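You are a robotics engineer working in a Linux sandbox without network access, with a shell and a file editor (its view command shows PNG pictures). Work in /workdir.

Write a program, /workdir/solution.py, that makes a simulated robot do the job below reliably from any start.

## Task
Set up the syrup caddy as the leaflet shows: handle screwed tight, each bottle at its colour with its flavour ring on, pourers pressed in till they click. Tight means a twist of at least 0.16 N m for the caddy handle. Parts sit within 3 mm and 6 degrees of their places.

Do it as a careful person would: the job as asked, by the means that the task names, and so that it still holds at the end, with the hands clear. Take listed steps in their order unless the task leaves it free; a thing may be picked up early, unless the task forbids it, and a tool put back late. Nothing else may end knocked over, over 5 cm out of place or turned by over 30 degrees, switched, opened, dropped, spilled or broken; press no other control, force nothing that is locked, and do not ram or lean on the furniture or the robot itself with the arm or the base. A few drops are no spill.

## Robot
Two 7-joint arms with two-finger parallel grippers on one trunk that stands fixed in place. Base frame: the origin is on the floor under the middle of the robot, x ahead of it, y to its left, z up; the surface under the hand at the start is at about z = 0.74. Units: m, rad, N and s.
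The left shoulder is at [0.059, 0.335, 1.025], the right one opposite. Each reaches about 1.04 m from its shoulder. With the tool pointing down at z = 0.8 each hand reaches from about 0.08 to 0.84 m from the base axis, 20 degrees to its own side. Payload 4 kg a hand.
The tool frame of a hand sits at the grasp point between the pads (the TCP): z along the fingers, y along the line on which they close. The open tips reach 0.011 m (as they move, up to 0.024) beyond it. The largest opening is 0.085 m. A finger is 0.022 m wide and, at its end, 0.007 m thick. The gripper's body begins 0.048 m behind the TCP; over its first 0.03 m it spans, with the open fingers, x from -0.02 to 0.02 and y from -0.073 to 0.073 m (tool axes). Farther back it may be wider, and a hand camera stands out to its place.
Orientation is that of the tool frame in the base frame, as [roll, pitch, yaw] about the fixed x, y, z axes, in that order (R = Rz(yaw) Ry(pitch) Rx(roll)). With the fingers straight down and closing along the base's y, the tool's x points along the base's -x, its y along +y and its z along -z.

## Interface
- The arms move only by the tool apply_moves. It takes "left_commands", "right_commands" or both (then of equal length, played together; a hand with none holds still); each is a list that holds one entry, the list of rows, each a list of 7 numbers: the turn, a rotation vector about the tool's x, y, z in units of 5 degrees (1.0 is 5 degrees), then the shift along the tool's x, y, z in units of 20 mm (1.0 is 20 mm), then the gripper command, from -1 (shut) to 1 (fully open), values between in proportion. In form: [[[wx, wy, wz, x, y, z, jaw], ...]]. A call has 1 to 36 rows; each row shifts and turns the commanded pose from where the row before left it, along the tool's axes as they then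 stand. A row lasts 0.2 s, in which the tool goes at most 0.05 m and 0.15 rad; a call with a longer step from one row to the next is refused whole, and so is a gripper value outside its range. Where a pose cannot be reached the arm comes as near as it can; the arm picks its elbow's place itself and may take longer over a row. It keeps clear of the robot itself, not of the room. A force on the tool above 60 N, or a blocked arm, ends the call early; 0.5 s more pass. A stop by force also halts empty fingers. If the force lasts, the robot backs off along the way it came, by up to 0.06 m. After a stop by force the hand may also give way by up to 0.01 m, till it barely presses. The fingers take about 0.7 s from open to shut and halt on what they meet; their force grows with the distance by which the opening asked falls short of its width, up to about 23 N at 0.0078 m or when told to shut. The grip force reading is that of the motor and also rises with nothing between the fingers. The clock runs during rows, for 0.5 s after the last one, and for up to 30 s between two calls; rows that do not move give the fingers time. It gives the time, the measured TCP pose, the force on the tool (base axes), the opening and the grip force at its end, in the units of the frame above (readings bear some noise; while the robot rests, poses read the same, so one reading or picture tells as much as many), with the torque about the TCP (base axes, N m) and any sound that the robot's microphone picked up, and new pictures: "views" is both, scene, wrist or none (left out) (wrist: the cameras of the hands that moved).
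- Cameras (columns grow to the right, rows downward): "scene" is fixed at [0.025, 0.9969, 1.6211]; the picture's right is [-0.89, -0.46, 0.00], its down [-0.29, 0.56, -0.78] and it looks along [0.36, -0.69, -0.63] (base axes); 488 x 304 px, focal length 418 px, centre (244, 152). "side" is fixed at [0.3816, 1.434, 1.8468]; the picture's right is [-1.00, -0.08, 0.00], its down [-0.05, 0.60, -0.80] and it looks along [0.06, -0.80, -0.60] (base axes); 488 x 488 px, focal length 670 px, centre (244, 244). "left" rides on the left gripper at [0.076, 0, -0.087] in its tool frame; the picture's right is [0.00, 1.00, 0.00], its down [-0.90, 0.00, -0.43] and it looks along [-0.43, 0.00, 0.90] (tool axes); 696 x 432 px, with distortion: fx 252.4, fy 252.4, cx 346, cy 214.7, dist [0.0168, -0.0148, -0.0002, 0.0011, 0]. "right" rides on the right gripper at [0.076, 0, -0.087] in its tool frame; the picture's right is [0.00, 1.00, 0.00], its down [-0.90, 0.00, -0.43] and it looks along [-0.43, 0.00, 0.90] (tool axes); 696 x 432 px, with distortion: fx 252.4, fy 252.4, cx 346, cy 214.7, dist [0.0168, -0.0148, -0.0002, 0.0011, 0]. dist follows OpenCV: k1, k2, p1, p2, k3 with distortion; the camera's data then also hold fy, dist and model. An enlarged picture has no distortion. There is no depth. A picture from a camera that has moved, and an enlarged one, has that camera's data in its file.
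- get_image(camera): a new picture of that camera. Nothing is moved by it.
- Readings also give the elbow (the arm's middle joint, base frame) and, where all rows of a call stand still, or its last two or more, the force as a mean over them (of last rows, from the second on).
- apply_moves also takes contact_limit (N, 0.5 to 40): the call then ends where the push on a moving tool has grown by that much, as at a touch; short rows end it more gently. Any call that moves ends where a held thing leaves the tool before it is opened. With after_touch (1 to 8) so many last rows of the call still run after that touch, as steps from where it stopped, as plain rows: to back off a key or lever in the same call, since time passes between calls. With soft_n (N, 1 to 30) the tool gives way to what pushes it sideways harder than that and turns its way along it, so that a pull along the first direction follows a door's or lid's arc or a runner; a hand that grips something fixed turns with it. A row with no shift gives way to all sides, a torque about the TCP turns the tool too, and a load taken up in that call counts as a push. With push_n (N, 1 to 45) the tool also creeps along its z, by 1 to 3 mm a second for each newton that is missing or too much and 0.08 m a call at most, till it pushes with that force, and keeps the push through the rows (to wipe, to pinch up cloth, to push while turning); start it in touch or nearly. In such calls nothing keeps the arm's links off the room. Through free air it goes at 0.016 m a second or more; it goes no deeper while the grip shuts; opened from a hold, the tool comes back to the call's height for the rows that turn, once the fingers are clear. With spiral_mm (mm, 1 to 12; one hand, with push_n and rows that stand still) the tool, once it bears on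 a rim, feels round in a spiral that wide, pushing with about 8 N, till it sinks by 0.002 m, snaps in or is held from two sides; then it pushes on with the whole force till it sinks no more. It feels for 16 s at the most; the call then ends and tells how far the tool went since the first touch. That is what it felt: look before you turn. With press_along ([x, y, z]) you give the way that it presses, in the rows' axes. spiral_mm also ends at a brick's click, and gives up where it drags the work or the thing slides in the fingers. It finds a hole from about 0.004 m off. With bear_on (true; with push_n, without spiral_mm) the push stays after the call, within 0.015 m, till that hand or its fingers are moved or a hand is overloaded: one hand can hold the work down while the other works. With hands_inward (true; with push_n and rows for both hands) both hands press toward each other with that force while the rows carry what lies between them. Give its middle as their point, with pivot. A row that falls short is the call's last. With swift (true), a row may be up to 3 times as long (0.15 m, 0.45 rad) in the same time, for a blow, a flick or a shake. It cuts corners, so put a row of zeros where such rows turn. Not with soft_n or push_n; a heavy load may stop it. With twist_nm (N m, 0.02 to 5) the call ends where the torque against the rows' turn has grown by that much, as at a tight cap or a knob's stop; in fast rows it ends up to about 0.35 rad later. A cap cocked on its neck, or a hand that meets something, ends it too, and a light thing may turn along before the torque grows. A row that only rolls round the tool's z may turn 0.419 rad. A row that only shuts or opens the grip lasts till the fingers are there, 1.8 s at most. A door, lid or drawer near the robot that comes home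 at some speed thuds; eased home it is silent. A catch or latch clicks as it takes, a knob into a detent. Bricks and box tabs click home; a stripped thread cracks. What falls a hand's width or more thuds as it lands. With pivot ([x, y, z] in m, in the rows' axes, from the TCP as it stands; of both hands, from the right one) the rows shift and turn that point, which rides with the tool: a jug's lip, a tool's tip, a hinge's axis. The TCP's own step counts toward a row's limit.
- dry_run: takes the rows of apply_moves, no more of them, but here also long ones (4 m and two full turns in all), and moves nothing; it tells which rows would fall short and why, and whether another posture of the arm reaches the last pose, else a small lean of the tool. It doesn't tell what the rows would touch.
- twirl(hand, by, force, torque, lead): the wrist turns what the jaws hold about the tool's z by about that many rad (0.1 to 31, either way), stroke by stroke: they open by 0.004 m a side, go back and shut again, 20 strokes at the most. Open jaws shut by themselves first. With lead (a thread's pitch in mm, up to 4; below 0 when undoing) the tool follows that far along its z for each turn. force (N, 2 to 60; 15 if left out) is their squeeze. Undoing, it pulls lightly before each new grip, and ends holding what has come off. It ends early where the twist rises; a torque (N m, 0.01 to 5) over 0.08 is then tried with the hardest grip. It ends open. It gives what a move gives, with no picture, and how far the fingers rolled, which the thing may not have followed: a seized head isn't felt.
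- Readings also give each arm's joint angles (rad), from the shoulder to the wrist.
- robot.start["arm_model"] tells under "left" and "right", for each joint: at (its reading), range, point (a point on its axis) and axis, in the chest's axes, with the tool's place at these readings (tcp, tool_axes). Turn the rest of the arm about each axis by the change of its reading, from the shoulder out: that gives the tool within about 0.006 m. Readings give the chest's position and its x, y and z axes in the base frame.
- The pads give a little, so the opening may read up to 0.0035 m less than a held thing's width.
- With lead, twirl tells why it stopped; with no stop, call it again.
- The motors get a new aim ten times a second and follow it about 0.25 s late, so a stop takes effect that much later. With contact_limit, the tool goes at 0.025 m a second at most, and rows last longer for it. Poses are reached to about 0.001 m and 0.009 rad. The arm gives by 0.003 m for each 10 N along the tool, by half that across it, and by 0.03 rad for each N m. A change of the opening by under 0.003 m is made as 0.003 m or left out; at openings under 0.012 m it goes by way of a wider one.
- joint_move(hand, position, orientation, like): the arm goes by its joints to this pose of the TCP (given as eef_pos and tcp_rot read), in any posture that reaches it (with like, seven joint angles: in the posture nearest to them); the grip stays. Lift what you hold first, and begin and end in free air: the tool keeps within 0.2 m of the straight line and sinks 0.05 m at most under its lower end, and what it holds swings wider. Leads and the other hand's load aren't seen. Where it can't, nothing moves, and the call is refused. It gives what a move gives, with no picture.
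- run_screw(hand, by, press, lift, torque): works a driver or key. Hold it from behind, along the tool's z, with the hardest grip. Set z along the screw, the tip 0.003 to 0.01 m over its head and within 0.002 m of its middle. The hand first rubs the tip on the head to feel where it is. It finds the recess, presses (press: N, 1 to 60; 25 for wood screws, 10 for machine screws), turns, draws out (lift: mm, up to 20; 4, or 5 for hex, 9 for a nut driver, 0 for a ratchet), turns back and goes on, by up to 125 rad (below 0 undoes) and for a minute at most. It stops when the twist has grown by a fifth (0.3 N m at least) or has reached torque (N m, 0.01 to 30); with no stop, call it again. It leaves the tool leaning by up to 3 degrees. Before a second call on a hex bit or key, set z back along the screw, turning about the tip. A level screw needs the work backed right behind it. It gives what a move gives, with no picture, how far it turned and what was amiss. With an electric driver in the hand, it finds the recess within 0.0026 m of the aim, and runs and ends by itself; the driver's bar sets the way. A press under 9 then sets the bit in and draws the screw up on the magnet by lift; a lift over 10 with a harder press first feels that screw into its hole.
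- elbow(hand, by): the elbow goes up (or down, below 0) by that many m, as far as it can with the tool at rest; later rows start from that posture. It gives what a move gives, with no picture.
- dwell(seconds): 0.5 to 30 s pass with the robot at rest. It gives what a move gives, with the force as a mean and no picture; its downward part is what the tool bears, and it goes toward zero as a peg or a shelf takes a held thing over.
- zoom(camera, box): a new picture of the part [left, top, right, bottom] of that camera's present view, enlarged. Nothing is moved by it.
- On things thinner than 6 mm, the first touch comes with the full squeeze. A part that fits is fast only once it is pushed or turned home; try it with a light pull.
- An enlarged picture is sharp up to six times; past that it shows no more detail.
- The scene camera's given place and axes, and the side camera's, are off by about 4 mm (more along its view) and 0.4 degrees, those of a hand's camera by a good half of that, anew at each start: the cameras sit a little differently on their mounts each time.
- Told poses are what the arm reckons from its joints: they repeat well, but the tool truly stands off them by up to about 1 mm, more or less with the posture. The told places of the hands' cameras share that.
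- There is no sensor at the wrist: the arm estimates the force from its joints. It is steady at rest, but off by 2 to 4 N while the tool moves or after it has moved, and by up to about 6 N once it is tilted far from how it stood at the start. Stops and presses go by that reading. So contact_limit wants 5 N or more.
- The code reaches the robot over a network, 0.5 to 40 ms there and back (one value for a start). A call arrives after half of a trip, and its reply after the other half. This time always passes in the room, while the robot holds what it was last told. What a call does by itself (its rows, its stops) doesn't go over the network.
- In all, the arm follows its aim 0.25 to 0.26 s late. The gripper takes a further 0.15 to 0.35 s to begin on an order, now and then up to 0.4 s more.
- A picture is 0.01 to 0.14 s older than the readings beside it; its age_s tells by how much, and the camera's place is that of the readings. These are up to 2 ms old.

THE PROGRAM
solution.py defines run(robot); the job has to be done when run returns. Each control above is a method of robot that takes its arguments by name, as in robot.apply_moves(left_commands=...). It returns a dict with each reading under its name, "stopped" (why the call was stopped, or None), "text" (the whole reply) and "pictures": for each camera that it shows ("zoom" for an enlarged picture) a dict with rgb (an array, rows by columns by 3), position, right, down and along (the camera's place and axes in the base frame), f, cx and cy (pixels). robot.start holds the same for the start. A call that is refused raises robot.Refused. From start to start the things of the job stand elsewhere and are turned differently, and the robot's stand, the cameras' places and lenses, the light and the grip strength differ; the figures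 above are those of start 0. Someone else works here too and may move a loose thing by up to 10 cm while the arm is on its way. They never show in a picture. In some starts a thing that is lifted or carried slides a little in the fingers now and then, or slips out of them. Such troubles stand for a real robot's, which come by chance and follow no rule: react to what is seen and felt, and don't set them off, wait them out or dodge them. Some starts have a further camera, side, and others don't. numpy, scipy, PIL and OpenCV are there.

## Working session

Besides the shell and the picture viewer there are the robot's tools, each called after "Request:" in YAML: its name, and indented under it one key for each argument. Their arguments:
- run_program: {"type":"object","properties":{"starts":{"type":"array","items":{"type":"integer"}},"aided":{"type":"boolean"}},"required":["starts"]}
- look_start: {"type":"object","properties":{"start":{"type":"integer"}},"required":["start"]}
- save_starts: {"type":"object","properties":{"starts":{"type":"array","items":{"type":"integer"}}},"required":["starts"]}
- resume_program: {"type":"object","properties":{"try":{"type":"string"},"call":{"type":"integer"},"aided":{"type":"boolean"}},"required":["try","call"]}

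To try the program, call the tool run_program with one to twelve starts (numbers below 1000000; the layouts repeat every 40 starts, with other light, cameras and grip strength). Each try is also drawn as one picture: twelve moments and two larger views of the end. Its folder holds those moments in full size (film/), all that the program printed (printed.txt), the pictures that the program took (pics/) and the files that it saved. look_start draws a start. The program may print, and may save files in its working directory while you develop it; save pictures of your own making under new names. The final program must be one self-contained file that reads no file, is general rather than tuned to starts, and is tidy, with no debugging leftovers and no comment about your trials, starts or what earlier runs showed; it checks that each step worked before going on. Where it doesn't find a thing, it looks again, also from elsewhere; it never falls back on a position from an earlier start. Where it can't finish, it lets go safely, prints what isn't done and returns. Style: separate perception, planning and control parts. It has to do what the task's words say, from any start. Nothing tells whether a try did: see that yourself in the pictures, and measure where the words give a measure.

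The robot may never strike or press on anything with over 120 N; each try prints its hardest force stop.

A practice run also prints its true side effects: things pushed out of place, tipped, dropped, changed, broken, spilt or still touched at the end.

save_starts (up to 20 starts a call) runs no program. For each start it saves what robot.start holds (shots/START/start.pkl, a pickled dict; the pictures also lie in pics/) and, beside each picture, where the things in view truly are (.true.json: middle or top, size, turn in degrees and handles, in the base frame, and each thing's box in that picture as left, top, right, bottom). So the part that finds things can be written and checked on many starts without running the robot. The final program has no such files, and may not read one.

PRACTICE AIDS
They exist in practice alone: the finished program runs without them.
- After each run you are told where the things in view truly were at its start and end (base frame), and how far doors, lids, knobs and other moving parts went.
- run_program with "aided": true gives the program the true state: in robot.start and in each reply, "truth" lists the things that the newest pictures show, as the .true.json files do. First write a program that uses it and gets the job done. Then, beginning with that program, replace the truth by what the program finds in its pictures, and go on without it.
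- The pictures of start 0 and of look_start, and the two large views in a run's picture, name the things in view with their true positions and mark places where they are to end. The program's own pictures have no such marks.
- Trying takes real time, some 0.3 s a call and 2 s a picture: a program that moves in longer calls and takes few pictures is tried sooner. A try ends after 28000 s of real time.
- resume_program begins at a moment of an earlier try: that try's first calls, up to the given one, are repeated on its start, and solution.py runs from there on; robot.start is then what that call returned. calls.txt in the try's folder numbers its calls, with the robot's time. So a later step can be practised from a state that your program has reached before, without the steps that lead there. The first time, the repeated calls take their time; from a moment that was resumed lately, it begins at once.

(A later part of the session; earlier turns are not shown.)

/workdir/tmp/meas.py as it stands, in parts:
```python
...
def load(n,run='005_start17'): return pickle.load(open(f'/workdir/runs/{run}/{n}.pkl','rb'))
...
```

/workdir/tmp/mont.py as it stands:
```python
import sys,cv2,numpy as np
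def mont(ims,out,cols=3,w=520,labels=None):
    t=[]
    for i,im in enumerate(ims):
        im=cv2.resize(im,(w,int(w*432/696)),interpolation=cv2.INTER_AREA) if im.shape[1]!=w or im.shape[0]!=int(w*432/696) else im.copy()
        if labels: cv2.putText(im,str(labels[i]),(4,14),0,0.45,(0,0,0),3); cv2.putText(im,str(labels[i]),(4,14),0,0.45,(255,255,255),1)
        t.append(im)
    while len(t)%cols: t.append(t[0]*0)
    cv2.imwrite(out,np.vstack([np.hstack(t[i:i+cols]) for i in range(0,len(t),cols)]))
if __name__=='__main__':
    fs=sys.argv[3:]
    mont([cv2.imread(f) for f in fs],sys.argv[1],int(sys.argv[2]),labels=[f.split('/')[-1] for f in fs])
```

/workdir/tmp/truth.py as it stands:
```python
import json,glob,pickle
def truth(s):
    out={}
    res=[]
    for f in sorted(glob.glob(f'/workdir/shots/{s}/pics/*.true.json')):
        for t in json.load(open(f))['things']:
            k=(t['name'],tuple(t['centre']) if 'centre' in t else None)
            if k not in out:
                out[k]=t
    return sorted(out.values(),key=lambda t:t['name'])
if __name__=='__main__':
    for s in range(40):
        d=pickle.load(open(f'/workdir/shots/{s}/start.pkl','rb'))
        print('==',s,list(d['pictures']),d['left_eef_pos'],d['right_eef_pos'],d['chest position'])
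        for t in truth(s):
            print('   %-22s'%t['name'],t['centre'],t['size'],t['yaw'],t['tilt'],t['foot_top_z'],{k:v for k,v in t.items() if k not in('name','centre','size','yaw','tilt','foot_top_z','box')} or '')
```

```bash
cd /workdir; cat dev/pv.py; cat tmp/t5.py; cat dev/lib1.py; cat solution.py | tail -80
```

```text
import glob,pickle,sys,time
sys.path.insert(0,'/workdir/tmp')
for _f in sorted(glob.glob('/workdir/src/*.py')): exec(compile(open(_f).read(),_f,'exec'))
from mont import mont
from truth import truth
np.set_printoptions(precision=4,suppress=True,linewidth=200)
STARTS=[42,48,49,51,53,58,64,68,69,72,73,74]
def recs(s): return pickle.load(open(f'/workdir/runs/012_start{s}/recs.pkl','rb'))
def tcp(r,h=None):
    h=h or r['hand']; return frame(r['state'][h+'_eef_pos'],Rotation.from_euler('xyz',r['state'][h+'_tcp_rot']).as_matrix())
def draw(view,things,around=None,img=None,k=1):
    if img is None:
        img=cv2.cvtColor(np.clip(view.colour*255,0,255).astype(np.uint8),cv2.COLOR_RGB2BGR)
        if k!=1: img=cv2.resize(img,None,fx=k,fy=k,interpolation=cv2.INTER_CUBIC)
    for m,T in things:
        p=Probes(m,T,view,around)
        if not len(p.points): continue
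        _,px,n=p.normals(T)
        for q,nn,s,l,w in zip(px,n,p.sign,p.roles,p.weight):
            c=(0,0,255) if l==2 else (255,0,255) if l else (0,255,0) if s else (255,255,0) if w>0.5 else (255,120,0)
            cv2.circle(img,tuple((((q+0.5)*k-0.5)*8).round().astype(int).tolist()),8,c,-1,cv2.LINE_AA,3)
    return img
def setup(R):
    gain={h:np.median([white_balance(r['rgb']) for r in R if r['hand']==h and r['name'] in('start','survey')],0) for h in('left','right')}
    mount={r['hand']:camera_mount(View(r,gain[r['hand']]),tcp(r)) for r in R if r['name']=='fingers'}
    return lambda r:View(r,gain[r['hand']],mount[r['hand']],Solid.union(gripper_blocks(r['state'][r['hand']+'_grip_width'])).at(tcp(r)))
def tru(R):
    out={}
    for r in R:
        for t in r['truth'] or []: out.setdefault((t['name'],tuple(np.round(t['centre'],2))),t)
    return list(out.values())
exec(open('/workdir/dev/pv.py').read())
FIX=pickle.load(open('tmp/fix.pkl','rb')); OUT={}
def job(s):
    R=recs(s); mk=setup(R); TT=tru(R); txt=[]
    V=[mk(r) for r in R if r['name'] in('survey','start')]
    fix=Solid.union([m.solid.at(p) for m,p in zip((CADDY,BOTTLE_BOARD,POURER_BOARD,LEAFLET),FIX[s])]+[box((0,1.3),(-1,1),(0.6,TABLE_Z),'room')])
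    t=time.time(); c=FIX[s][0][:3,3]
    def pts(hs):
        P=lattice((0.32,0.6),0.005,hs)+(c[0]+0.02,c[1],TABLE_Z)
        return P[fix.only(np.isin(fix.paints,('white','label'))).distances(P).min(0)>0.012]
    res=[]
    for name,m,hs,n in [('caddy handle',HANDLE,(0.154,),1)]+[(f+' flavour ring',RINGS[f],(0.01,0.022),1) for f in FLAVOURS]+[(f+' syrup bottle',BOTTLES[f],(0.022,0.04,0.06),1) for f in FLAVOURS]+[('pourer',POURER_BODY,(0.013,0.024,0.035),4)]:
        P=pts(hs)
        for nm,q in res:
            if nm[:4]==name[:4]: P=P[np.linalg.norm(P[:,:2]-q[:2,3],axis=1)>0.04]
        F=find_parts(m,V,P,fix,n)
        tt=[x for x in TT if x['name']==name]; H={'b':0.058,'f':0.0075,'p':0.036,'h':0.08}['b' if 'bottle' in name else 'f' if 'ring' in name else 'p' if n==4 else 'h']
        o=name[:3]+name.split()[-1][0].upper()
        for th in F[:n]:
            ctr=place(th.pose,[0,0,H]); x=min(tt,key=lambda x:np.linalg.norm(ctr-x['centre'])); e=np.linalg.norm(ctr-x['centre'])*1e3; dt=np.degrees(tilt_of(th.pose))-x['tilt']
            o+=' %.2f'%th.match+('' if e<(5 if n==1 else 9) and abs(dt)<8 else '(!e%.0f t%.0f/%d)'%(e,dt,x['tilt'])); res.append((name,th.pose)); fix=Solid.union([fix,th.solid])
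        o+='/%.2f'%F[n].match if len(F)>n else ''
        if '!' in o or 'R' not in o: txt.append(o)
    return '%d %.0fs '%(s,time.time()-t)+' | '.join(txt),res
from multiprocessing import Pool
cv2.setNumThreads(1)
with Pool(2) as p:
    for s,(o,res) in zip(STARTS,p.map(job,STARTS)): print(o); OUT[s]=res
pickle.dump(OUT,open('tmp/parts.pkl','wb'))
import pickle, time
LOG=open('log.txt','w')
def log(*a): print(*a,file=LOG,flush=True)
np.set_printoptions(precision=4,suppress=True,linewidth=200)
CAMP=np.array([0.076,0,-0.087]); CAMZ=np.array([-.4289,0,.9033])
class Bot:
    def __init__(s,robot):
        s.r=robot; s.last=robot.start; s.jaw={'left':1.,'right':1.}; s.recs=[]
        st=robot.start if 'arm_model' in robot.start else pickle.load(open('/workdir/shots/17/start.pkl','rb')); ch=frame(st['chest position'],np.array(st['chest axes']).T)
        s.arm={h:Arm(st['arm_model'][h],ch) for h in('left','right')}
    def pose(s,h): return frame(s.last[h+'_eef_pos'],Rotation.from_euler('xyz',s.last[h+'_tcp_rot']).as_matrix())
    def q(s,h): return np.array(s.last[h+'_joint angles'])
    def show(s,h,tag=''):
        L=s.last
        extra=[l for l in L['text'].split('\n') if not l.startswith(('left_','right_','time:','chest','left joints','right joints'))]
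        log(tag,'t=%.1f'%L['time'],L[h+'_eef_pos'],L[h+'_tcp_rot'],'F',L[h+'_contact_force'],'T',L[h+'_torque'],'w',L[h+'_grip_width'],L[h+'_grip_force'],extra)
    def ik(s,h,T,sw=0):
        sws=rad(np.array([-30,-20,-10,0,10,20,30]*2))
        q,e=s.arm[h].solve(np.array([T]*14),sws,np.arange(14)>6)
        el=s.arm[h].forward(q)[1][:,3]
        c=np.abs(q-s.q(h)).max(1)+0.3*np.abs(q-s.q(h)).sum(1)+100*(s.arm[h].room(q)<0.15)+100*(e>1e-3)+100*(el[:,1]<-0.43)
        return q[c.argmin()] if c.min()<100 else None
    def go(s,h,T,sw=0,quiet=False):
        q=s.ik(h,T,sw)
        if q is None: log('noik',h,T[:3,3]); return False
        t=s.last['time']; q0=s.q(h)
        try: s.last=s.r.joint_move(hand=h,position=[float(v) for v in T[:3,3]],orientation=[float(v) for v in Rotation.from_matrix(T[:3,:3]).as_euler('xyz')],like=[float(v) for v in q])
        except s.r.Refused as e: log('refused',h,T[:3,3],e); return False
        if not quiet: log('go',h,'dt %.1f'%(s.last['time']-t),'dq %.2f'%np.abs(q-q0).max(),'qerr',s.q(h)-q,'err %.4f %.4f'%gap(s.pose(h),T),s.last['stopped'])
        return True
    def rows(s,h,T,step=0.04,trn=0.12):
        A=s.pose(h); w=turn_vector(A[:3,:3].T@T[:3,:3]); d=T[:3,3]-A[:3,3]
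        n=max(1,int(np.ceil(max(np.linalg.norm(d)/step,np.linalg.norm(w)/trn))))
        return [[float(v) for v in list(w/n/rad(5))+list((A[:3,:3]@turn(w*i/n)).T@d/n/0.02)+[s.jaw[h]]] for i in range(n)]
    def play(s,h,rows,**kw):
        for i in range(0,len(rows),36):
            s.last=s.r.apply_moves(**{h+'_commands':[rows[i:i+36]]},**kw)
            if s.last['stopped']: break
        return s.last
    def move(s,h,T,step=0.04,trn=0.12,**kw): return s.play(h,s.rows(h,T,step,trn),**kw)
    def fine(s,h,T,**kw):
        s.move(h,T,**kw)
        for i in range(2):
            if gap(s.pose(h),T)[0]>0.0004: s.move(h,T)
    def rel(s,h,d,**kw): return s.move(h,shifted(s.pose(h),np.array(d)),**kw)
    def grip(s,h,w):
        s.jaw[h]=max(-1,min(1,w/0.0425-1)); return s.play(h,[[0,0,0,0,0,0,s.jaw[h]]])
    def pic(s,cam,name,box=None):
        r=s.r.get_image(camera=cam) if box is None else s.r.zoom(camera=cam,box=box)
        p=dict(r['pictures'][cam if box is None else 'zoom']); p.update(name=name,hand=cam,truth=r.get('truth'),state={k:v for k,v in s.last.items() if k not in('pictures','truth','text','arm_model')})
        s.recs.append(p); return p
    def zoomat(s,cam,P,half,name):
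        T=s.pose(cam)@frame(CAMP,np.array([[0,1,0],[-.9033,0,-.4289],[-.4289,0,.9033]]).T)
        v=place(inverse(T),np.array(P)); u=346+252.4*v[0]/v[2]; w=214.7+252.4*v[1]/v[2]; hp=max(36,half*252.4/v[2])
        hp=min(hp,215); u=np.clip(u,hp*1.61,696-hp*1.61); w=np.clip(w,hp,432-hp)
        return s.pic(cam,name,[int(u-hp*1.61),int(w-hp),int(u+hp*1.61),int(w+hp)])
    def save(s): pickle.dump(s.recs,open('recs.pkl','wb'))
def tool(p,lean=0,az=0,roll=0):
    return frame(p,about(Z,rad(az))@about(Y,-rad(lean))@DOWN@about(Z,rad(roll)))
def lookpose(P,dist,tilt,az):
    T=tool([0,0,0],tilt-25.4,az); return shifted(T,np.array(P)-T[:3,:3]@(CAMZ*dist+CAMP))

def tr(b,n): return [(t['centre'],t['yaw'],t['tilt']) for t in b.r.get_image(camera='scene').get('truth',[]) if t['name']==n]
    def show(s,h,tag=''):
        L=s.last
        extra=[l for l in L['text'].split('\n') if not l.startswith(('left_','right_','time:','chest','left joints','right joints'))]
        log(tag,'t=%.1f'%L['time'],L[h+'_eef_pos'],L[h+'_tcp_rot'],'F',L[h+'_contact_force'],'T',L[h+'_torque'],'w',L[h+'_grip_width'],L[h+'_grip_force'],extra)
    def ik(s,h,T,sw=0):
        sws=rad(np.array([-30,-20,-10,0,10,20,30]*2))
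        q,e=s.arm[h].solve(np.array([T]*14),sws,np.arange(14)>6)
        el=s.arm[h].forward(q)[1][:,3]
        c=np.abs(q-s.q(h)).max(1)+0.3*np.abs(q-s.q(h)).sum(1)+100*(s.arm[h].room(q)<0.15)+100*(e>1e-3)+100*(el[:,1]<-0.43)
        return q[c.argmin()] if c.min()<100 else None
    def go(s,h,T,sw=0,quiet=False):
        q=s.ik(h,T,sw)
        if q is None: log('noik',h,T[:3,3]); return False
        t=s.last['time']; q0=s.q(h)
        try: s.last=s.r.joint_move(hand=h,position=[float(v) for v in T[:3,3]],orientation=[float(v) for v in Rotation.from_matrix(T[:3,:3]).as_euler('xyz')],like=[float(v) for v in q])
        except s.r.Refused as e: log('refused',h,T[:3,3],e); return False
        if not quiet: log('go',h,'dt %.1f'%(s.last['time']-t),'dq %.2f'%np.abs(q-q0).max(),'qerr',s.q(h)-q,'err %.4f %.4f'%gap(s.pose(h),T),s.last['stopped'])
        return True
    def rows(s,h,T,step=0.04,trn=0.12):
        A=s.pose(h); w=turn_vector(A[:3,:3].T@T[:3,:3]); d=T[:3,3]-A[:3,3]
        n=max(1,int(np.ceil(max(np.linalg.norm(d)/step,np.linalg.norm(w)/trn))))
        return [[float(v) for v in list(w/n/rad(5))+list((A[:3,:3]@turn(w*i/n)).T@d/n/0.02)+[s.jaw[h]]] for i in range(n)]
    def play(s,h,rows,**kw):
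        for i in range(0,len(rows),36):
            s.last=s.r.apply_moves(**{h+'_commands':[rows[i:i+36]]},**kw)
            if s.last['stopped']: break
        return s.last
    def move(s,h,T,step=0.04,trn=0.12,**kw): return s.play(h,s.rows(h,T,step,trn),**kw)
    def fine(s,h,T,**kw):
        s.move(h,T,**kw)
        for i in range(2):
            if gap(s.pose(h),T)[0]>0.0004: s.move(h,T)
    def rel(s,h,d,**kw): return s.move(h,shifted(s.pose(h),np.array(d)),**kw)
    def grip(s,h,w):
        s.jaw[h]=max(-1,min(1,w/0.0425-1)); return s.play(h,[[0,0,0,0,0,0,s.jaw[h]]])
    def pic(s,cam,name,box=None):
        r=s.r.get_image(camera=cam) if box is None else s.r.zoom(camera=cam,box=box)
        p=dict(r['pictures'][cam if box is None else 'zoom']); p.update(name=name,hand=cam,truth=r.get('truth'),state={k:v for k,v in s.last.items() if k not in('pictures','truth','text','arm_model')})
        s.recs.append(p); return p
    def zoomat(s,cam,P,half,name):
        T=s.pose(cam)@frame(CAMP,np.array([[0,1,0],[-.9033,0,-.4289],[-.4289,0,.9033]]).T)
        v=place(inverse(T),np.array(P)); u=346+252.4*v[0]/v[2]; w=214.7+252.4*v[1]/v[2]; hp=max(36,half*252.4/v[2])
        hp=min(hp,215); u=np.clip(u,hp*1.61,696-hp*1.61); w=np.clip(w,hp,432-hp)
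        return s.pic(cam,name,[int(u-hp*1.61),int(w-hp),int(u+hp*1.61),int(w+hp)])
    def save(s): pickle.dump(s.recs,open('recs.pkl','wb'))
def tool(p,lean=0,az=0,roll=0):
    return frame(p,about(Z,rad(az))@about(Y,-rad(lean))@DOWN@about(Z,rad(roll)))
def lookpose(P,dist,tilt,az):
    T=tool([0,0,0],tilt-25.4,az); return shifted(T,np.array(P)-T[:3,:3]@(CAMZ*dist+CAMP))

def tr(b,n): return [(t['centre'],t['yaw'],t['tilt']) for t in b.r.get_image(camera='scene').get('truth',[]) if t['name']==n]
def aim(P,dist,tilt,az):
    T=tool([0,0,0],tilt-12,az); d=np.array([-np.sin(rad(12)),0,np.cos(rad(12))])
    return shifted(T,np.array(P)-T[:3,:3]@(d*dist+CAMP))
def run(robot):
    b=Bot(robot); T=robot.start['truth']
    C=np.array([t for t in T if t['name']=='syrup caddy'][0]['centre']); cx,cy=C[:2]
    for h in('left','right'):
        p=dict(robot.start['pictures'][h]); p.update(name='start',hand=h,truth=T,state={k:v for k,v in b.last.items() if k not in('pictures','truth','text')}); b.recs.append(p)
    box=[128,0,568,273]
    for h,sg in (('left',1),('right',-1)):
        for i,(dy,tilt,az) in enumerate(((0.14,20,20),(0.27,14,0),(0.32,26,-30))):
            P=[cx+0.05,cy+sg*dy,0.77]
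            if b.go(h,aim(P,0.37,tilt,sg*az)): b.pic(h,'survey',box)
            if i==1: b.pic(h,'fingers',[190,230,510,428])
    b.go('left',tool([0.36,0.42,1.05],0,-25))
    for t in T:
        n=t['name']; P=np.array(t['centre'])
        if n=='pourer' or ('ring' in n and t['tilt']>5):
            az=np.degrees(heading_of(P-[0.06,-0.33,0]))
            for da in(25,-20):
                if b.go('right',aim(P,0.29,35,az+da),quiet=True): b.zoomat('right',P,0.055,n)
    b.go('right',tool([0.36,-0.25,1.05]))
    for t in T:
        n=t['name']; P=np.array(t['centre'])
        if 'handle' in n or ('syrup bottle' in n and (t['tilt']>5 or 'lemon' in n)):
            az=np.degrees(heading_of(P-[0.06,0.33,0]))
            for da in(25,-20):
                if b.go('left',aim(P,0.33,28,az+da),quiet=True): b.zoomat('left',P,0.085,n)
    b.save()
```

View /workdir/start0/pics/000_side.png

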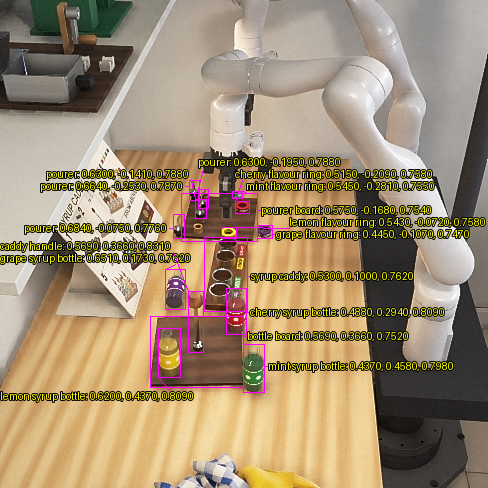

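```bash
cd /workdir; ls; ls tmp runs shots | head -150; cat tmp/truth.py tmp/recm.py tmp/mont.py; python3 -c "
import json;d=json.load(open('start0/pics/000_side.true.json')) if __import__('os').path.exists('start0/pics/000_side.true.json') else None;print(d)" | head -c 1500
```

```text
dev
pics
runs
shots
solution.py
src
start0
tmp
runs:
003_start17
004_start17
005_start17
006_start17
007_start17
008_start11
008_start19
008_start2
008_start23
008_start8
008_start9
009_start17
010_start17
011_start17
012_start42
012_start48
012_start49
012_start51
012_start53
012_start58
012_start64
012_start68
012_start69
012_start72
012_start73
012_start74

shots:
0
1
10
11
12
13
14
15
16
17
18
19
2
20
21
22
23
24
25
26
27
28
29
3
30
31
32
33
34
35
36
37
38
39
4
5
6
7
8
9

tmp:
a.png
b.png
b.txt
col.py
dims.py
fix.pkl
kin.py
m.png
m0.png
m1.png
m2.png
m3.png
mb.png
meas.py
meas2.py
mont.py
mp.png
p.txt
parts.pkl
recm.py
rect.py
room.py
s0.png
s0b.png
stat.py
t1.py
t2.py
t3.py
t4.py
t5.py
t6.py
t7.py
truth.py
truth.txt
import json,glob,pickle
def truth(s):
    out={}
    res=[]
    for f in sorted(glob.glob(f'/workdir/shots/{s}/pics/*.true.json')):
        for t in json.load(open(f))['things']:
            k=(t['name'],tuple(t['centre']) if 'centre' in t else None)
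            if k not in out:
                out[k]=t
    return sorted(out.values(),key=lambda t:t['name'])
if __name__=='__main__':
    for s in range(40):
        d=pickle.load(open(f'/workdir/shots/{s}/start.pkl','rb'))
        print('==',s,list(d['pictures']),d['left_eef_pos'],d['right_eef_pos'],d['chest position'])
        for t in truth(s):
            print('   %-22s'%t['name'],t['centre'],t['size'],t['yaw'],t['tilt'],t['foot_top_z'],{k:v for k,v in t.items() if k not in('name','centre','size','yaw','tilt','foot_top_z','box')} or '')
import sys,pickle,cv2
sys.path.insert(0,'/workdir/tmp')
from mont import mont
R=pickle.load(open(sys.argv[1],'rb')); idx=eval(sys.argv[2]) if len(sys.argv)>2 else range(len(R))
print([(i,r['name']) for i,r in enumerate(R)])
mont([cv2.cvtColor(R[i]['rgb'],cv2.COLOR_RGB2BGR) for i in idx if i<len(R)],'/workdir/tmp/m.png',int(sys.argv[3]) if len(sys.argv)>3 else 3,int(sys.argv[4]) if len(sys.argv)>4 else 520,labels=['%d %s'%(i,R[i]['name']) for i in idx if i<len(R)])
import sys,cv2,numpy as np
def mont(ims,out,cols=3,w=520,labels=None):
    t=[]
    for i,im in enumerate(ims):
        im=cv2.resize(im,(w,int(w*432/696)),interpolation=cv2.INTER_AREA) if im.shape[1]!=w or im.shape[0]!=int(w*432/696) else im.copy()
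        if labels: cv2.putText(im,str(labels[i]),(4,14),0,0.45,(0,0,0),3); cv2.putText(im,str(labels[i]),(4,14),0,0.45,(255,255,255),1)
        t.append(im)
    while len(t)%cols: t.append(t[0]*0)
    cv2.imwrite(out,np.vstack([np.hstack(t[i:i+cols]) for i in range(0,len(t),cols)]))
if __name__=='__main__':
    fs=sys.argv[3:]
    mont([cv2.imread(f) for f in fs],sys.argv[1],int(sys.argv[2]),labels=[f.split('/')[-1] for f in fs])
None
```

```bash
cd /workdir; python3 - <<'E'
import sys; sys.path.insert(0,'tmp')
from truth import truth
import pickle
for s in (0,8,28):
    print(s)
    for t in truth(s): print('  ',t['name'],t['centre'],t['size'],t['yaw'],t['tilt'],t.get('foot_top_z'),{k:v for k,v in t.items() if k not in('name','centre','size','yaw','tilt','foot_top_z','box')} or '')
d=pickle.load(open('shots/0/start.pkl','rb')); print(d.keys()); print(d['arm_model']['left'].keys()); print({k:(v if k!='rgb' else v.shape) for k,v in d['pictures']['left'].items()})
E
cat runs/011_start17/calls.txt | head -20; ls runs/011_start17; cat runs/011_start17/printed.txt | head -30
```

```text
0
   bottle board [0.569, 0.366, 0.752] [0.21, 0.2, 0.025] -84.0 0 [0.74, 0.765] 
   caddy handle [0.569, 0.366, 0.831] [0.032, 0.032, 0.16] -84.0 0 [0.751, 0.911] 
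   cherry flavour ring [0.515, -0.209, 0.758] [0.041, 0.041, 0.015] 96.0 0 [0.751, 0.766] 
   cherry syrup bottle [0.488, 0.294, 0.809] [0.044, 0.044, 0.116] 33.0 0 [0.751, 0.867] 
   grape flavour ring [0.445, -0.107, 0.747] [0.041, 0.041, 0.015] 112.0 0 [0.74, 0.755] 
   grape syrup bottle [0.651, 0.173, 0.762] [0.044, 0.044, 0.116] 4.0 90 [0.731, 0.793] 
   lemon flavour ring [0.543, -0.072, 0.758] [0.041, 0.041, 0.015] 86.0 0 [0.751, 0.766] 
   lemon syrup bottle [0.62, 0.437, 0.809] [0.044, 0.044, 0.116] -84.0 0 [0.751, 0.867] 
   mint flavour ring [0.545, -0.281, 0.755] [0.041, 0.041, 0.015] 24.0 24 [0.737, 0.773] 
   mint syrup bottle [0.437, 0.458, 0.798] [0.044, 0.044, 0.116] 122.0 0 [0.74, 0.856] 
   pourer [0.684, -0.075, 0.776] [0.03, 0.03, 0.072] -61.0 0 [0.74, 0.812] 
   pourer [0.63, -0.141, 0.788] [0.03, 0.03, 0.072] -90.0 0 [0.752, 0.824] 
   pourer [0.63, -0.195, 0.788] [0.03, 0.03, 0.072] -90.0 0 [0.752, 0.824] 
   pourer [0.664, -0.253, 0.787] [0.03, 0.03, 0.072] 171.0 0 [0.751, 0.823] 
   pourer board [0.575, -0.168, 0.754] [0.21, 0.2, 0.029] -90.0 0 [0.74, 0.769] 
   syrup caddy [0.53, 0.1, 0.762] [0.252, 0.086, 0.044] -90.0 0 [0.74, 0.784] 
8
   bottle board [0.648, 0.345, 0.752] [0.21, 0.2, 0.025] -89.0 0 [0.74, 0.765] 
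   caddy handle [0.648, 0.345, 0.831] [0.032, 0.032, 0.16] -89.0 0 [0.751, 0.911] 
   cherry flavour ring [0.585, -0.275, 0.756] [0.041, 0.041, 0.015] 110.0 28 [0.738, 0.774] 
   cherry syrup bottle [0.524, 0.195, 0.798] [0.044, 0.044, 0.116] -14.0 0 [0.74, 0.856] 
   grape flavour ring [0.576, -0.206, 0.755] [0.041, 0.041, 0.015] -94.0 26 [0.738, 0.773] 
   grape syrup bottle [0.732, 0.216, 0.798] [0.044, 0.044, 0.116] 36.0 0 [0.74, 0.856] 
   lemon flavour ring [0.682, -0.166, 0.758] [0.041, 0.041, 0.015] 92.0 0 [0.751, 0.766] 
   lemon syrup bottle [0.705, 0.411, 0.809] [0.044, 0.044, 0.116] -89.0 0 [0.751, 0.867] 
   mint flavour ring [0.692, -0.29, 0.758] [0.041, 0.041, 0.015] -172.0 0 [0.751, 0.766] 
   mint syrup bottle [0.581, 0.365, 0.809] [0.044, 0.044, 0.116] -19.0 0 [0.751, 0.867] 
   pourer [0.817, -0.13, 0.761] [0.03, 0.03, 0.072] -143.0 67 [0.731, 0.791] 
   pourer [0.738, -0.193, 0.788] [0.03, 0.03, 0.072] -84.0 0 [0.752, 0.824] 
   pourer [0.812, -0.239, 0.776] [0.03, 0.03, 0.072] -37.0 0 [0.74, 0.812] 
   pourer [0.787, -0.33, 0.776] [0.03, 0.03, 0.072] -149.0 0 [0.74, 0.812] 
   pourer board [0.686, -0.226, 0.754] [0.21, 0.2, 0.029] -84.0 0 [0.74, 0.769] 
   syrup caddy [0.63, 0.05, 0.762] [0.252, 0.086, 0.044] -90.0 0 [0.74, 0.784] 
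28
   bottle board [0.675, 0.368, 0.752] [0.21, 0.2, 0.025] -90.0 0 [0.74, 0.765] 
   caddy handle [0.675, 0.368, 0.831] [0.032, 0.032, 0.16] -90.0 0 [0.751, 0.911] 
   cherry flavour ring [0.603, -0.195, 0.758] [0.041, 0.041, 0.015] -90.0 0 [0.751, 0.766] 
   cherry syrup bottle [0.515, 0.349, 0.798] [0.044, 0.044, 0.116] 157.0 0 [0.74, 0.856] 
   grape flavour ring [0.539, -0.149, 0.747] [0.041, 0.041, 0.015] -59.0 0 [0.74, 0.755] 
   grape syrup bottle [0.722, 0.273, 0.809] [0.044, 0.044, 0.116] 144.0 0 [0.751, 0.867] 
   lemon flavour ring [0.663, -0.069, 0.758] [0.041, 0.041, 0.015] -67.0 0 [0.751, 0.766] 
   lemon syrup bottle [0.733, 0.434, 0.809] [0.044, 0.044, 0.116] -90.0 0 [0.751, 0.867] 
   mint flavour ring [0.638, -0.307, 0.747] [0.041, 0.041, 0.015] 90.0 0 [0.74, 0.755] 
   mint syrup bottle [0.61, 0.523, 0.798] [0.044, 0.044, 0.116] 103.0 0 [0.74, 0.856] 
   pourer [0.819, -0.075, 0.755] [0.03, 0.03, 0.072] 89.0 90 [0.736, 0.774] 
   pourer [0.73, -0.141, 0.788] [0.03, 0.03, 0.072] -90.0 0 [0.752, 0.824] 
   pourer [0.835, -0.162, 0.755] [0.03, 0.03, 0.072] 101.0 90 [0.734, 0.776] 
   pourer [0.765, -0.255, 0.787] [0.03, 0.03, 0.072] -49.0 0 [0.751, 0.823] 
   pourer board [0.675, -0.168, 0.754] [0.21, 0.2, 0.029] -90.0 0 [0.74, 0.769] 
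   syrup caddy [0.63, 0.1, 0.762] [0.252, 0.086, 0.044] -90.0 0 [0.74, 0.784] 
dict_keys(['stopped', 'text', 'time', 'left_eef_pos', 'left_tcp_rot', 'left_contact_force', 'left_torque', 'left_grip_width', 'left_grip_force', 'left_joint angles', 'left_elbow', 'right_eef_pos', 'right_tcp_rot', 'right_contact_force', 'right_torque', 'right_grip_width', 'right_grip_force', 'right_joint angles', 'right_elbow', 'chest position', 'chest axes', 'pictures', 'arm_model'])
dict_keys(['at', 'range', 'point', 'axis', 'slides', 'tcp', 'tool_axes'])
{'position': array([0.4394, 0.1741, 1.1079]), 'right': array([-9.e-04,  1.e+00,  1.e-04]), 'down': array([9.033e-01, 7.000e-04, 4.289e-01]), 'along': array([ 4.289e-01,  5.000e-04, -9.033e-01]), 'f': 252.4, 'cx': 346.0, 'cy': 214.7, 'fy': 252.4, 'dist': array([ 0.0168, -0.0148, -0.0002,  0.0011,  0.    ]), 'model': 'radial', 'age_s': 0.046, 'rgb': (432, 696, 3)}
1 1.2 s apply_moves
2 2.5 s apply_moves
3 3.6 s apply_moves
4 4.4 s apply_moves
5 4.4 s get_image
6 6.3 s apply_moves
7 7.8 s apply_moves
8 9.1 s apply_moves
9 9.2 s get_image
10 12.1 s apply_moves
11 13.8 s apply_moves
12 13.8 s get_image
13 13.9 s zoom
14 13.9 s get_image
15 14.9 s apply_moves
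16 15.6 s apply_moves
17 16.4 s apply_moves
18 18.8 s apply_moves
19 18.9 s get_image
20 80.8 s twirl
calls.txt
film
film.png
log.txt
pics
printed.txt
recs.pkl
solution.py
```

```bash
cd /workdir; cat tmp/t4.py | head -30; grep -h -i -E "twirl|spiral|snap|heard|stopped|rolled" runs/00[3-9]_start17/log.txt runs/01[01]_start17/log.txt runs/00[3-9]_start17/printed.txt 2>/dev/null | cut -c1-420 | awk '!s[substr($0,length($0)-90)]++' | head -40; python3 - <<'E'
import sys; sys.path.insert(0,'tmp')
from truth import truth
from collections import Counter
print(Counter(tuple([t for t in truth(s) if t['name']=='syrup caddy'][0]['centre'][:2]+[[t for t in truth(s) if t['name']=='syrup caddy'][0]['yaw']]) for s in range(40)))
E
```

```text
exec(open('/workdir/dev/pv.py').read())
ims=[];OUT={}
for s in STARTS:
    R=recs(s); mk=setup(R); T={t['name']:t for t in tru(R)}
    V=[mk(r) for r in R if r['name'] in('start','survey')]
    t=time.time()
    c=find_fixture(CADDY,V[:2],(0.58,0.05),(0.15,0.25),0.008); t1=time.time()-t
    c0=c; c=judged(CADDY,refine(CADDY,c.pose,V[2:],(0.003,0.002,0.001),FLAT),V[2:],0.0015); p=c.pose[:3,3]
    b=find_fixture(BOTTLE_BOARD,V[2:],p+(0.03,0.28,0),0.08,0.01)
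    pb=find_fixture(POURER_BOARD,V[2:],p+(0.04,-0.27,0),0.08,0.01)
    lf=find_fixture(LEAFLET,V,p+(0.2,0,0),(0.08,0.1),0.012)
    f=lambda th,n:'%s %.1f m%.2f'%(((th.pose[:2,3]-T[n]['centre'][:2])*1e3).round(1),np.degrees(heading_of(th.pose[:3,0]))-90-T[n]['yaw'],th.match) if n in T else '%s m%.2f'%(th.pose[:2,3].round(3),th.match)
    print(s,'%.1f %.1f'%(t1,time.time()-t),'m%.2f'%c0.match,f(c,'syrup caddy'),f(b,'bottle board'),f(pb,'pourer board'),f(lf,'syrup caddy leaflet'))
    OUT[s]=[x.pose for x in(c,b,pb,lf)]
    if s==51: ims=[draw(v,[(x.model,x.pose) for x in (c,b,pb,lf)]) for v in (V[0],V[1],V[2],V[5])]
mont(ims,'tmp/m.png',2,696); pickle.dump(OUT,open('tmp/fix.pkl','wb'))
spiral t=18.8 [0.5373, -0.0001, 0.9182] [-3.141, 0.004, 3.14] F [0.1, 1.4, -2.3] T [-0.24, 0.01, 0.17] w 0.0315 33.9 ['the left tool went since the first touch: [0.0009, 0.0001, -0.0099]', 'stopped in row 5 (left hand): it sank and bears again, or is held from two sides; the commanded pose is now the measured one']
twirl t=80.8 [0.5378, -0.0, 0.9175] [-3.129, 0.002, 2.435] F [0.3, 1.9, -1.4] T [-0.26, -0.04, 0.15] w 0.0477 0.1 ['fingers rolled: 13.265', 'strokes: 5']
twirl t=148.6 [0.5369, 0.0007, 0.9164] [3.126, -0.018, -1.923] F [0.0, 0.3, -1.4] T [0.04, 0.05, -0.09] w 0.0477 0.0 ['fingers rolled: 11.432', 'strokes: 6', 'stopped: the twist at the wrist rose to the torque asked for']
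twirl t=160.5 [0.537, 0.0007, 0.9165] [3.128, -0.019, -1.928] F [2.2, 2.0, 0.9] T [-0.45, 0.33, -0.15] w 0.0477 0.0 ['fingers rolled: 0.0', 'strokes: 2', 'stopped: the twist at the wrist rose to the torque asked for']
['stopped', 'text', 'time', 'left_eef_pos', 'left_tcp_rot', 'left_contact_force', 'left_mean force', 'left_torque', 'left_grip_width', 'left_grip_force', 'left_joint angles', 'left_elbow', 'right_eef_pos', 'right_tcp_rot', 'right_contact_force', 'right_mean force', 'right_torque', 'right_grip_width', 'right_grip_force', 'right_joint angles', 'right_elbow', 'chest position', 'chest axes', 'fingers rolled', 'strokes', 
tw 0.25 t=154.5 [0.537, 0.0005, 0.9163] [3.133, -0.017, -1.962] F [0.3, 1.0, -1.2] T [-0.19, 0.08, -0.15] w 0.0315 33.9 ['stopped in row 3 (left hand): the torque grew by the amount asked; the commanded pose is now the measured one']
go left dt 1.7 dq 0.76 qerr [-0.5067 -0.1203 -0.0349  0.2083  0.0171 -0.0857  0.481 ] err 0.2881 0.0043 stopped (left hand): the arm was blocked; the commanded pose is now the measured one
in t=242.8 [0.5399, 0.0417, 0.8987] [-3.14, 0.0, 1.573] F [0.3, 2.4, -0.8] T [-0.5, 0.01, -0.09] w 0.0248 33.8 ['stops so far: 1', "stopped in row 1 (left hand): the force on the tool changed by as much as was asked; the commanded pose now lies on the row's line, as far along as the tool got"]
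spiral t=292.2 [0.5393, 0.0425, 0.8688] [3.14, 0.005, 1.569] F [-1.9, -5.0, 9.1] T [0.21, -0.19, -0.06] w 0.0403 32.1 ['the right tool went since the first touch: [0.0004, 0.0014, -0.0003]', 'hardest press of base, trunk or arm so far: 60 N', 'stops so far: 1']
push 18 t=324.0 [0.5392, 0.0412, 0.8967] [3.14, -0.002, 1.572] F [-2.5, -4.2, 18.0] T [0.03, 0.1, -0.01] w 0.0292 34.1 ['heard: snap', 'hardest press of base, trunk or arm so far: 60 N', 'stops so far: 1']
dict_keys(['stopped', 'text', '1.64 times; it has an f, cx and cy of its own', 'pictures'])
STOP stopped in row 11 (right hand): the arm was blocked (upper arm on something outside); the commanded pose is now the measured one
 t=3.6 [0.45, -0.1664, 1.1094] [2.873, 0.642, -2.384] F [-0.4, -0.9, 0.7] T [0.12, -0.28, 0.19] w 0.0853 0.0 stopped in row 11 (right hand): the arm was blocked (upper arm on something outside); the commanded pose is now the measured one []
{'stopped': None, 'text': 'every row is in reach', 'every row is in reach': '', 'truth': [{'name': 'grape syrup bottle', 'centre': [0.619, 0.252, 0.809], 'size': [0.044, 0.044, 0.116], 'yaw': -57.0, 'tilt': 0, 'foot_top_z': [0.751, 0.867]}, {'name': 'grape flavour ring', 'centre': [0.48, -0.236, 0.758], 'size': [0.041, 0.041, 0.015], 'yaw': -86.0, 'tilt': 0, 'foot_top_z': [0.751, 0.766]}, {'name': 'mint syrup bottle'
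{'stopped': None, 'text': 'left hand would fall short: row 2, 3 (row 2: joint 6, 7 at its end (1 is at the shoulder); short by 0.001 m and 0.942 rad; another posture of the arm reaches the last pose)', 'left hand would fall short': 'row 2, 3 (row 2: joint 6, 7 at its end (1 is at the shoulder); short by 0.001 m and 0.942 rad; another posture of the arm reaches the last pose)', 'truth': [{'name': 'grape syrup bottle',
STOP stopped in row 5 (left hand): it sank and bears again, or is held from two sides; the commanded pose is now the measured one
Counter({(0.53, 0.1, -90.0): 11, (0.58, 0.05, -90.0): 5, (0.63, 0.0, -90.0): 4, (0.58, 0.1, -90.0): 3, (0.63, 0.05, -90.0): 3, (0.53, 0.0, -90.0): 3, (0.63, 0.15, -90.0): 2, (0.58, -0.05, -90.0): 2, (0.53, 0.05, -90.0): 2, (0.63, 0.1, -90.0): 2, (0.58, 0.15, -90.0): 2, (0.53, 0.15, -90.0): 1})
```

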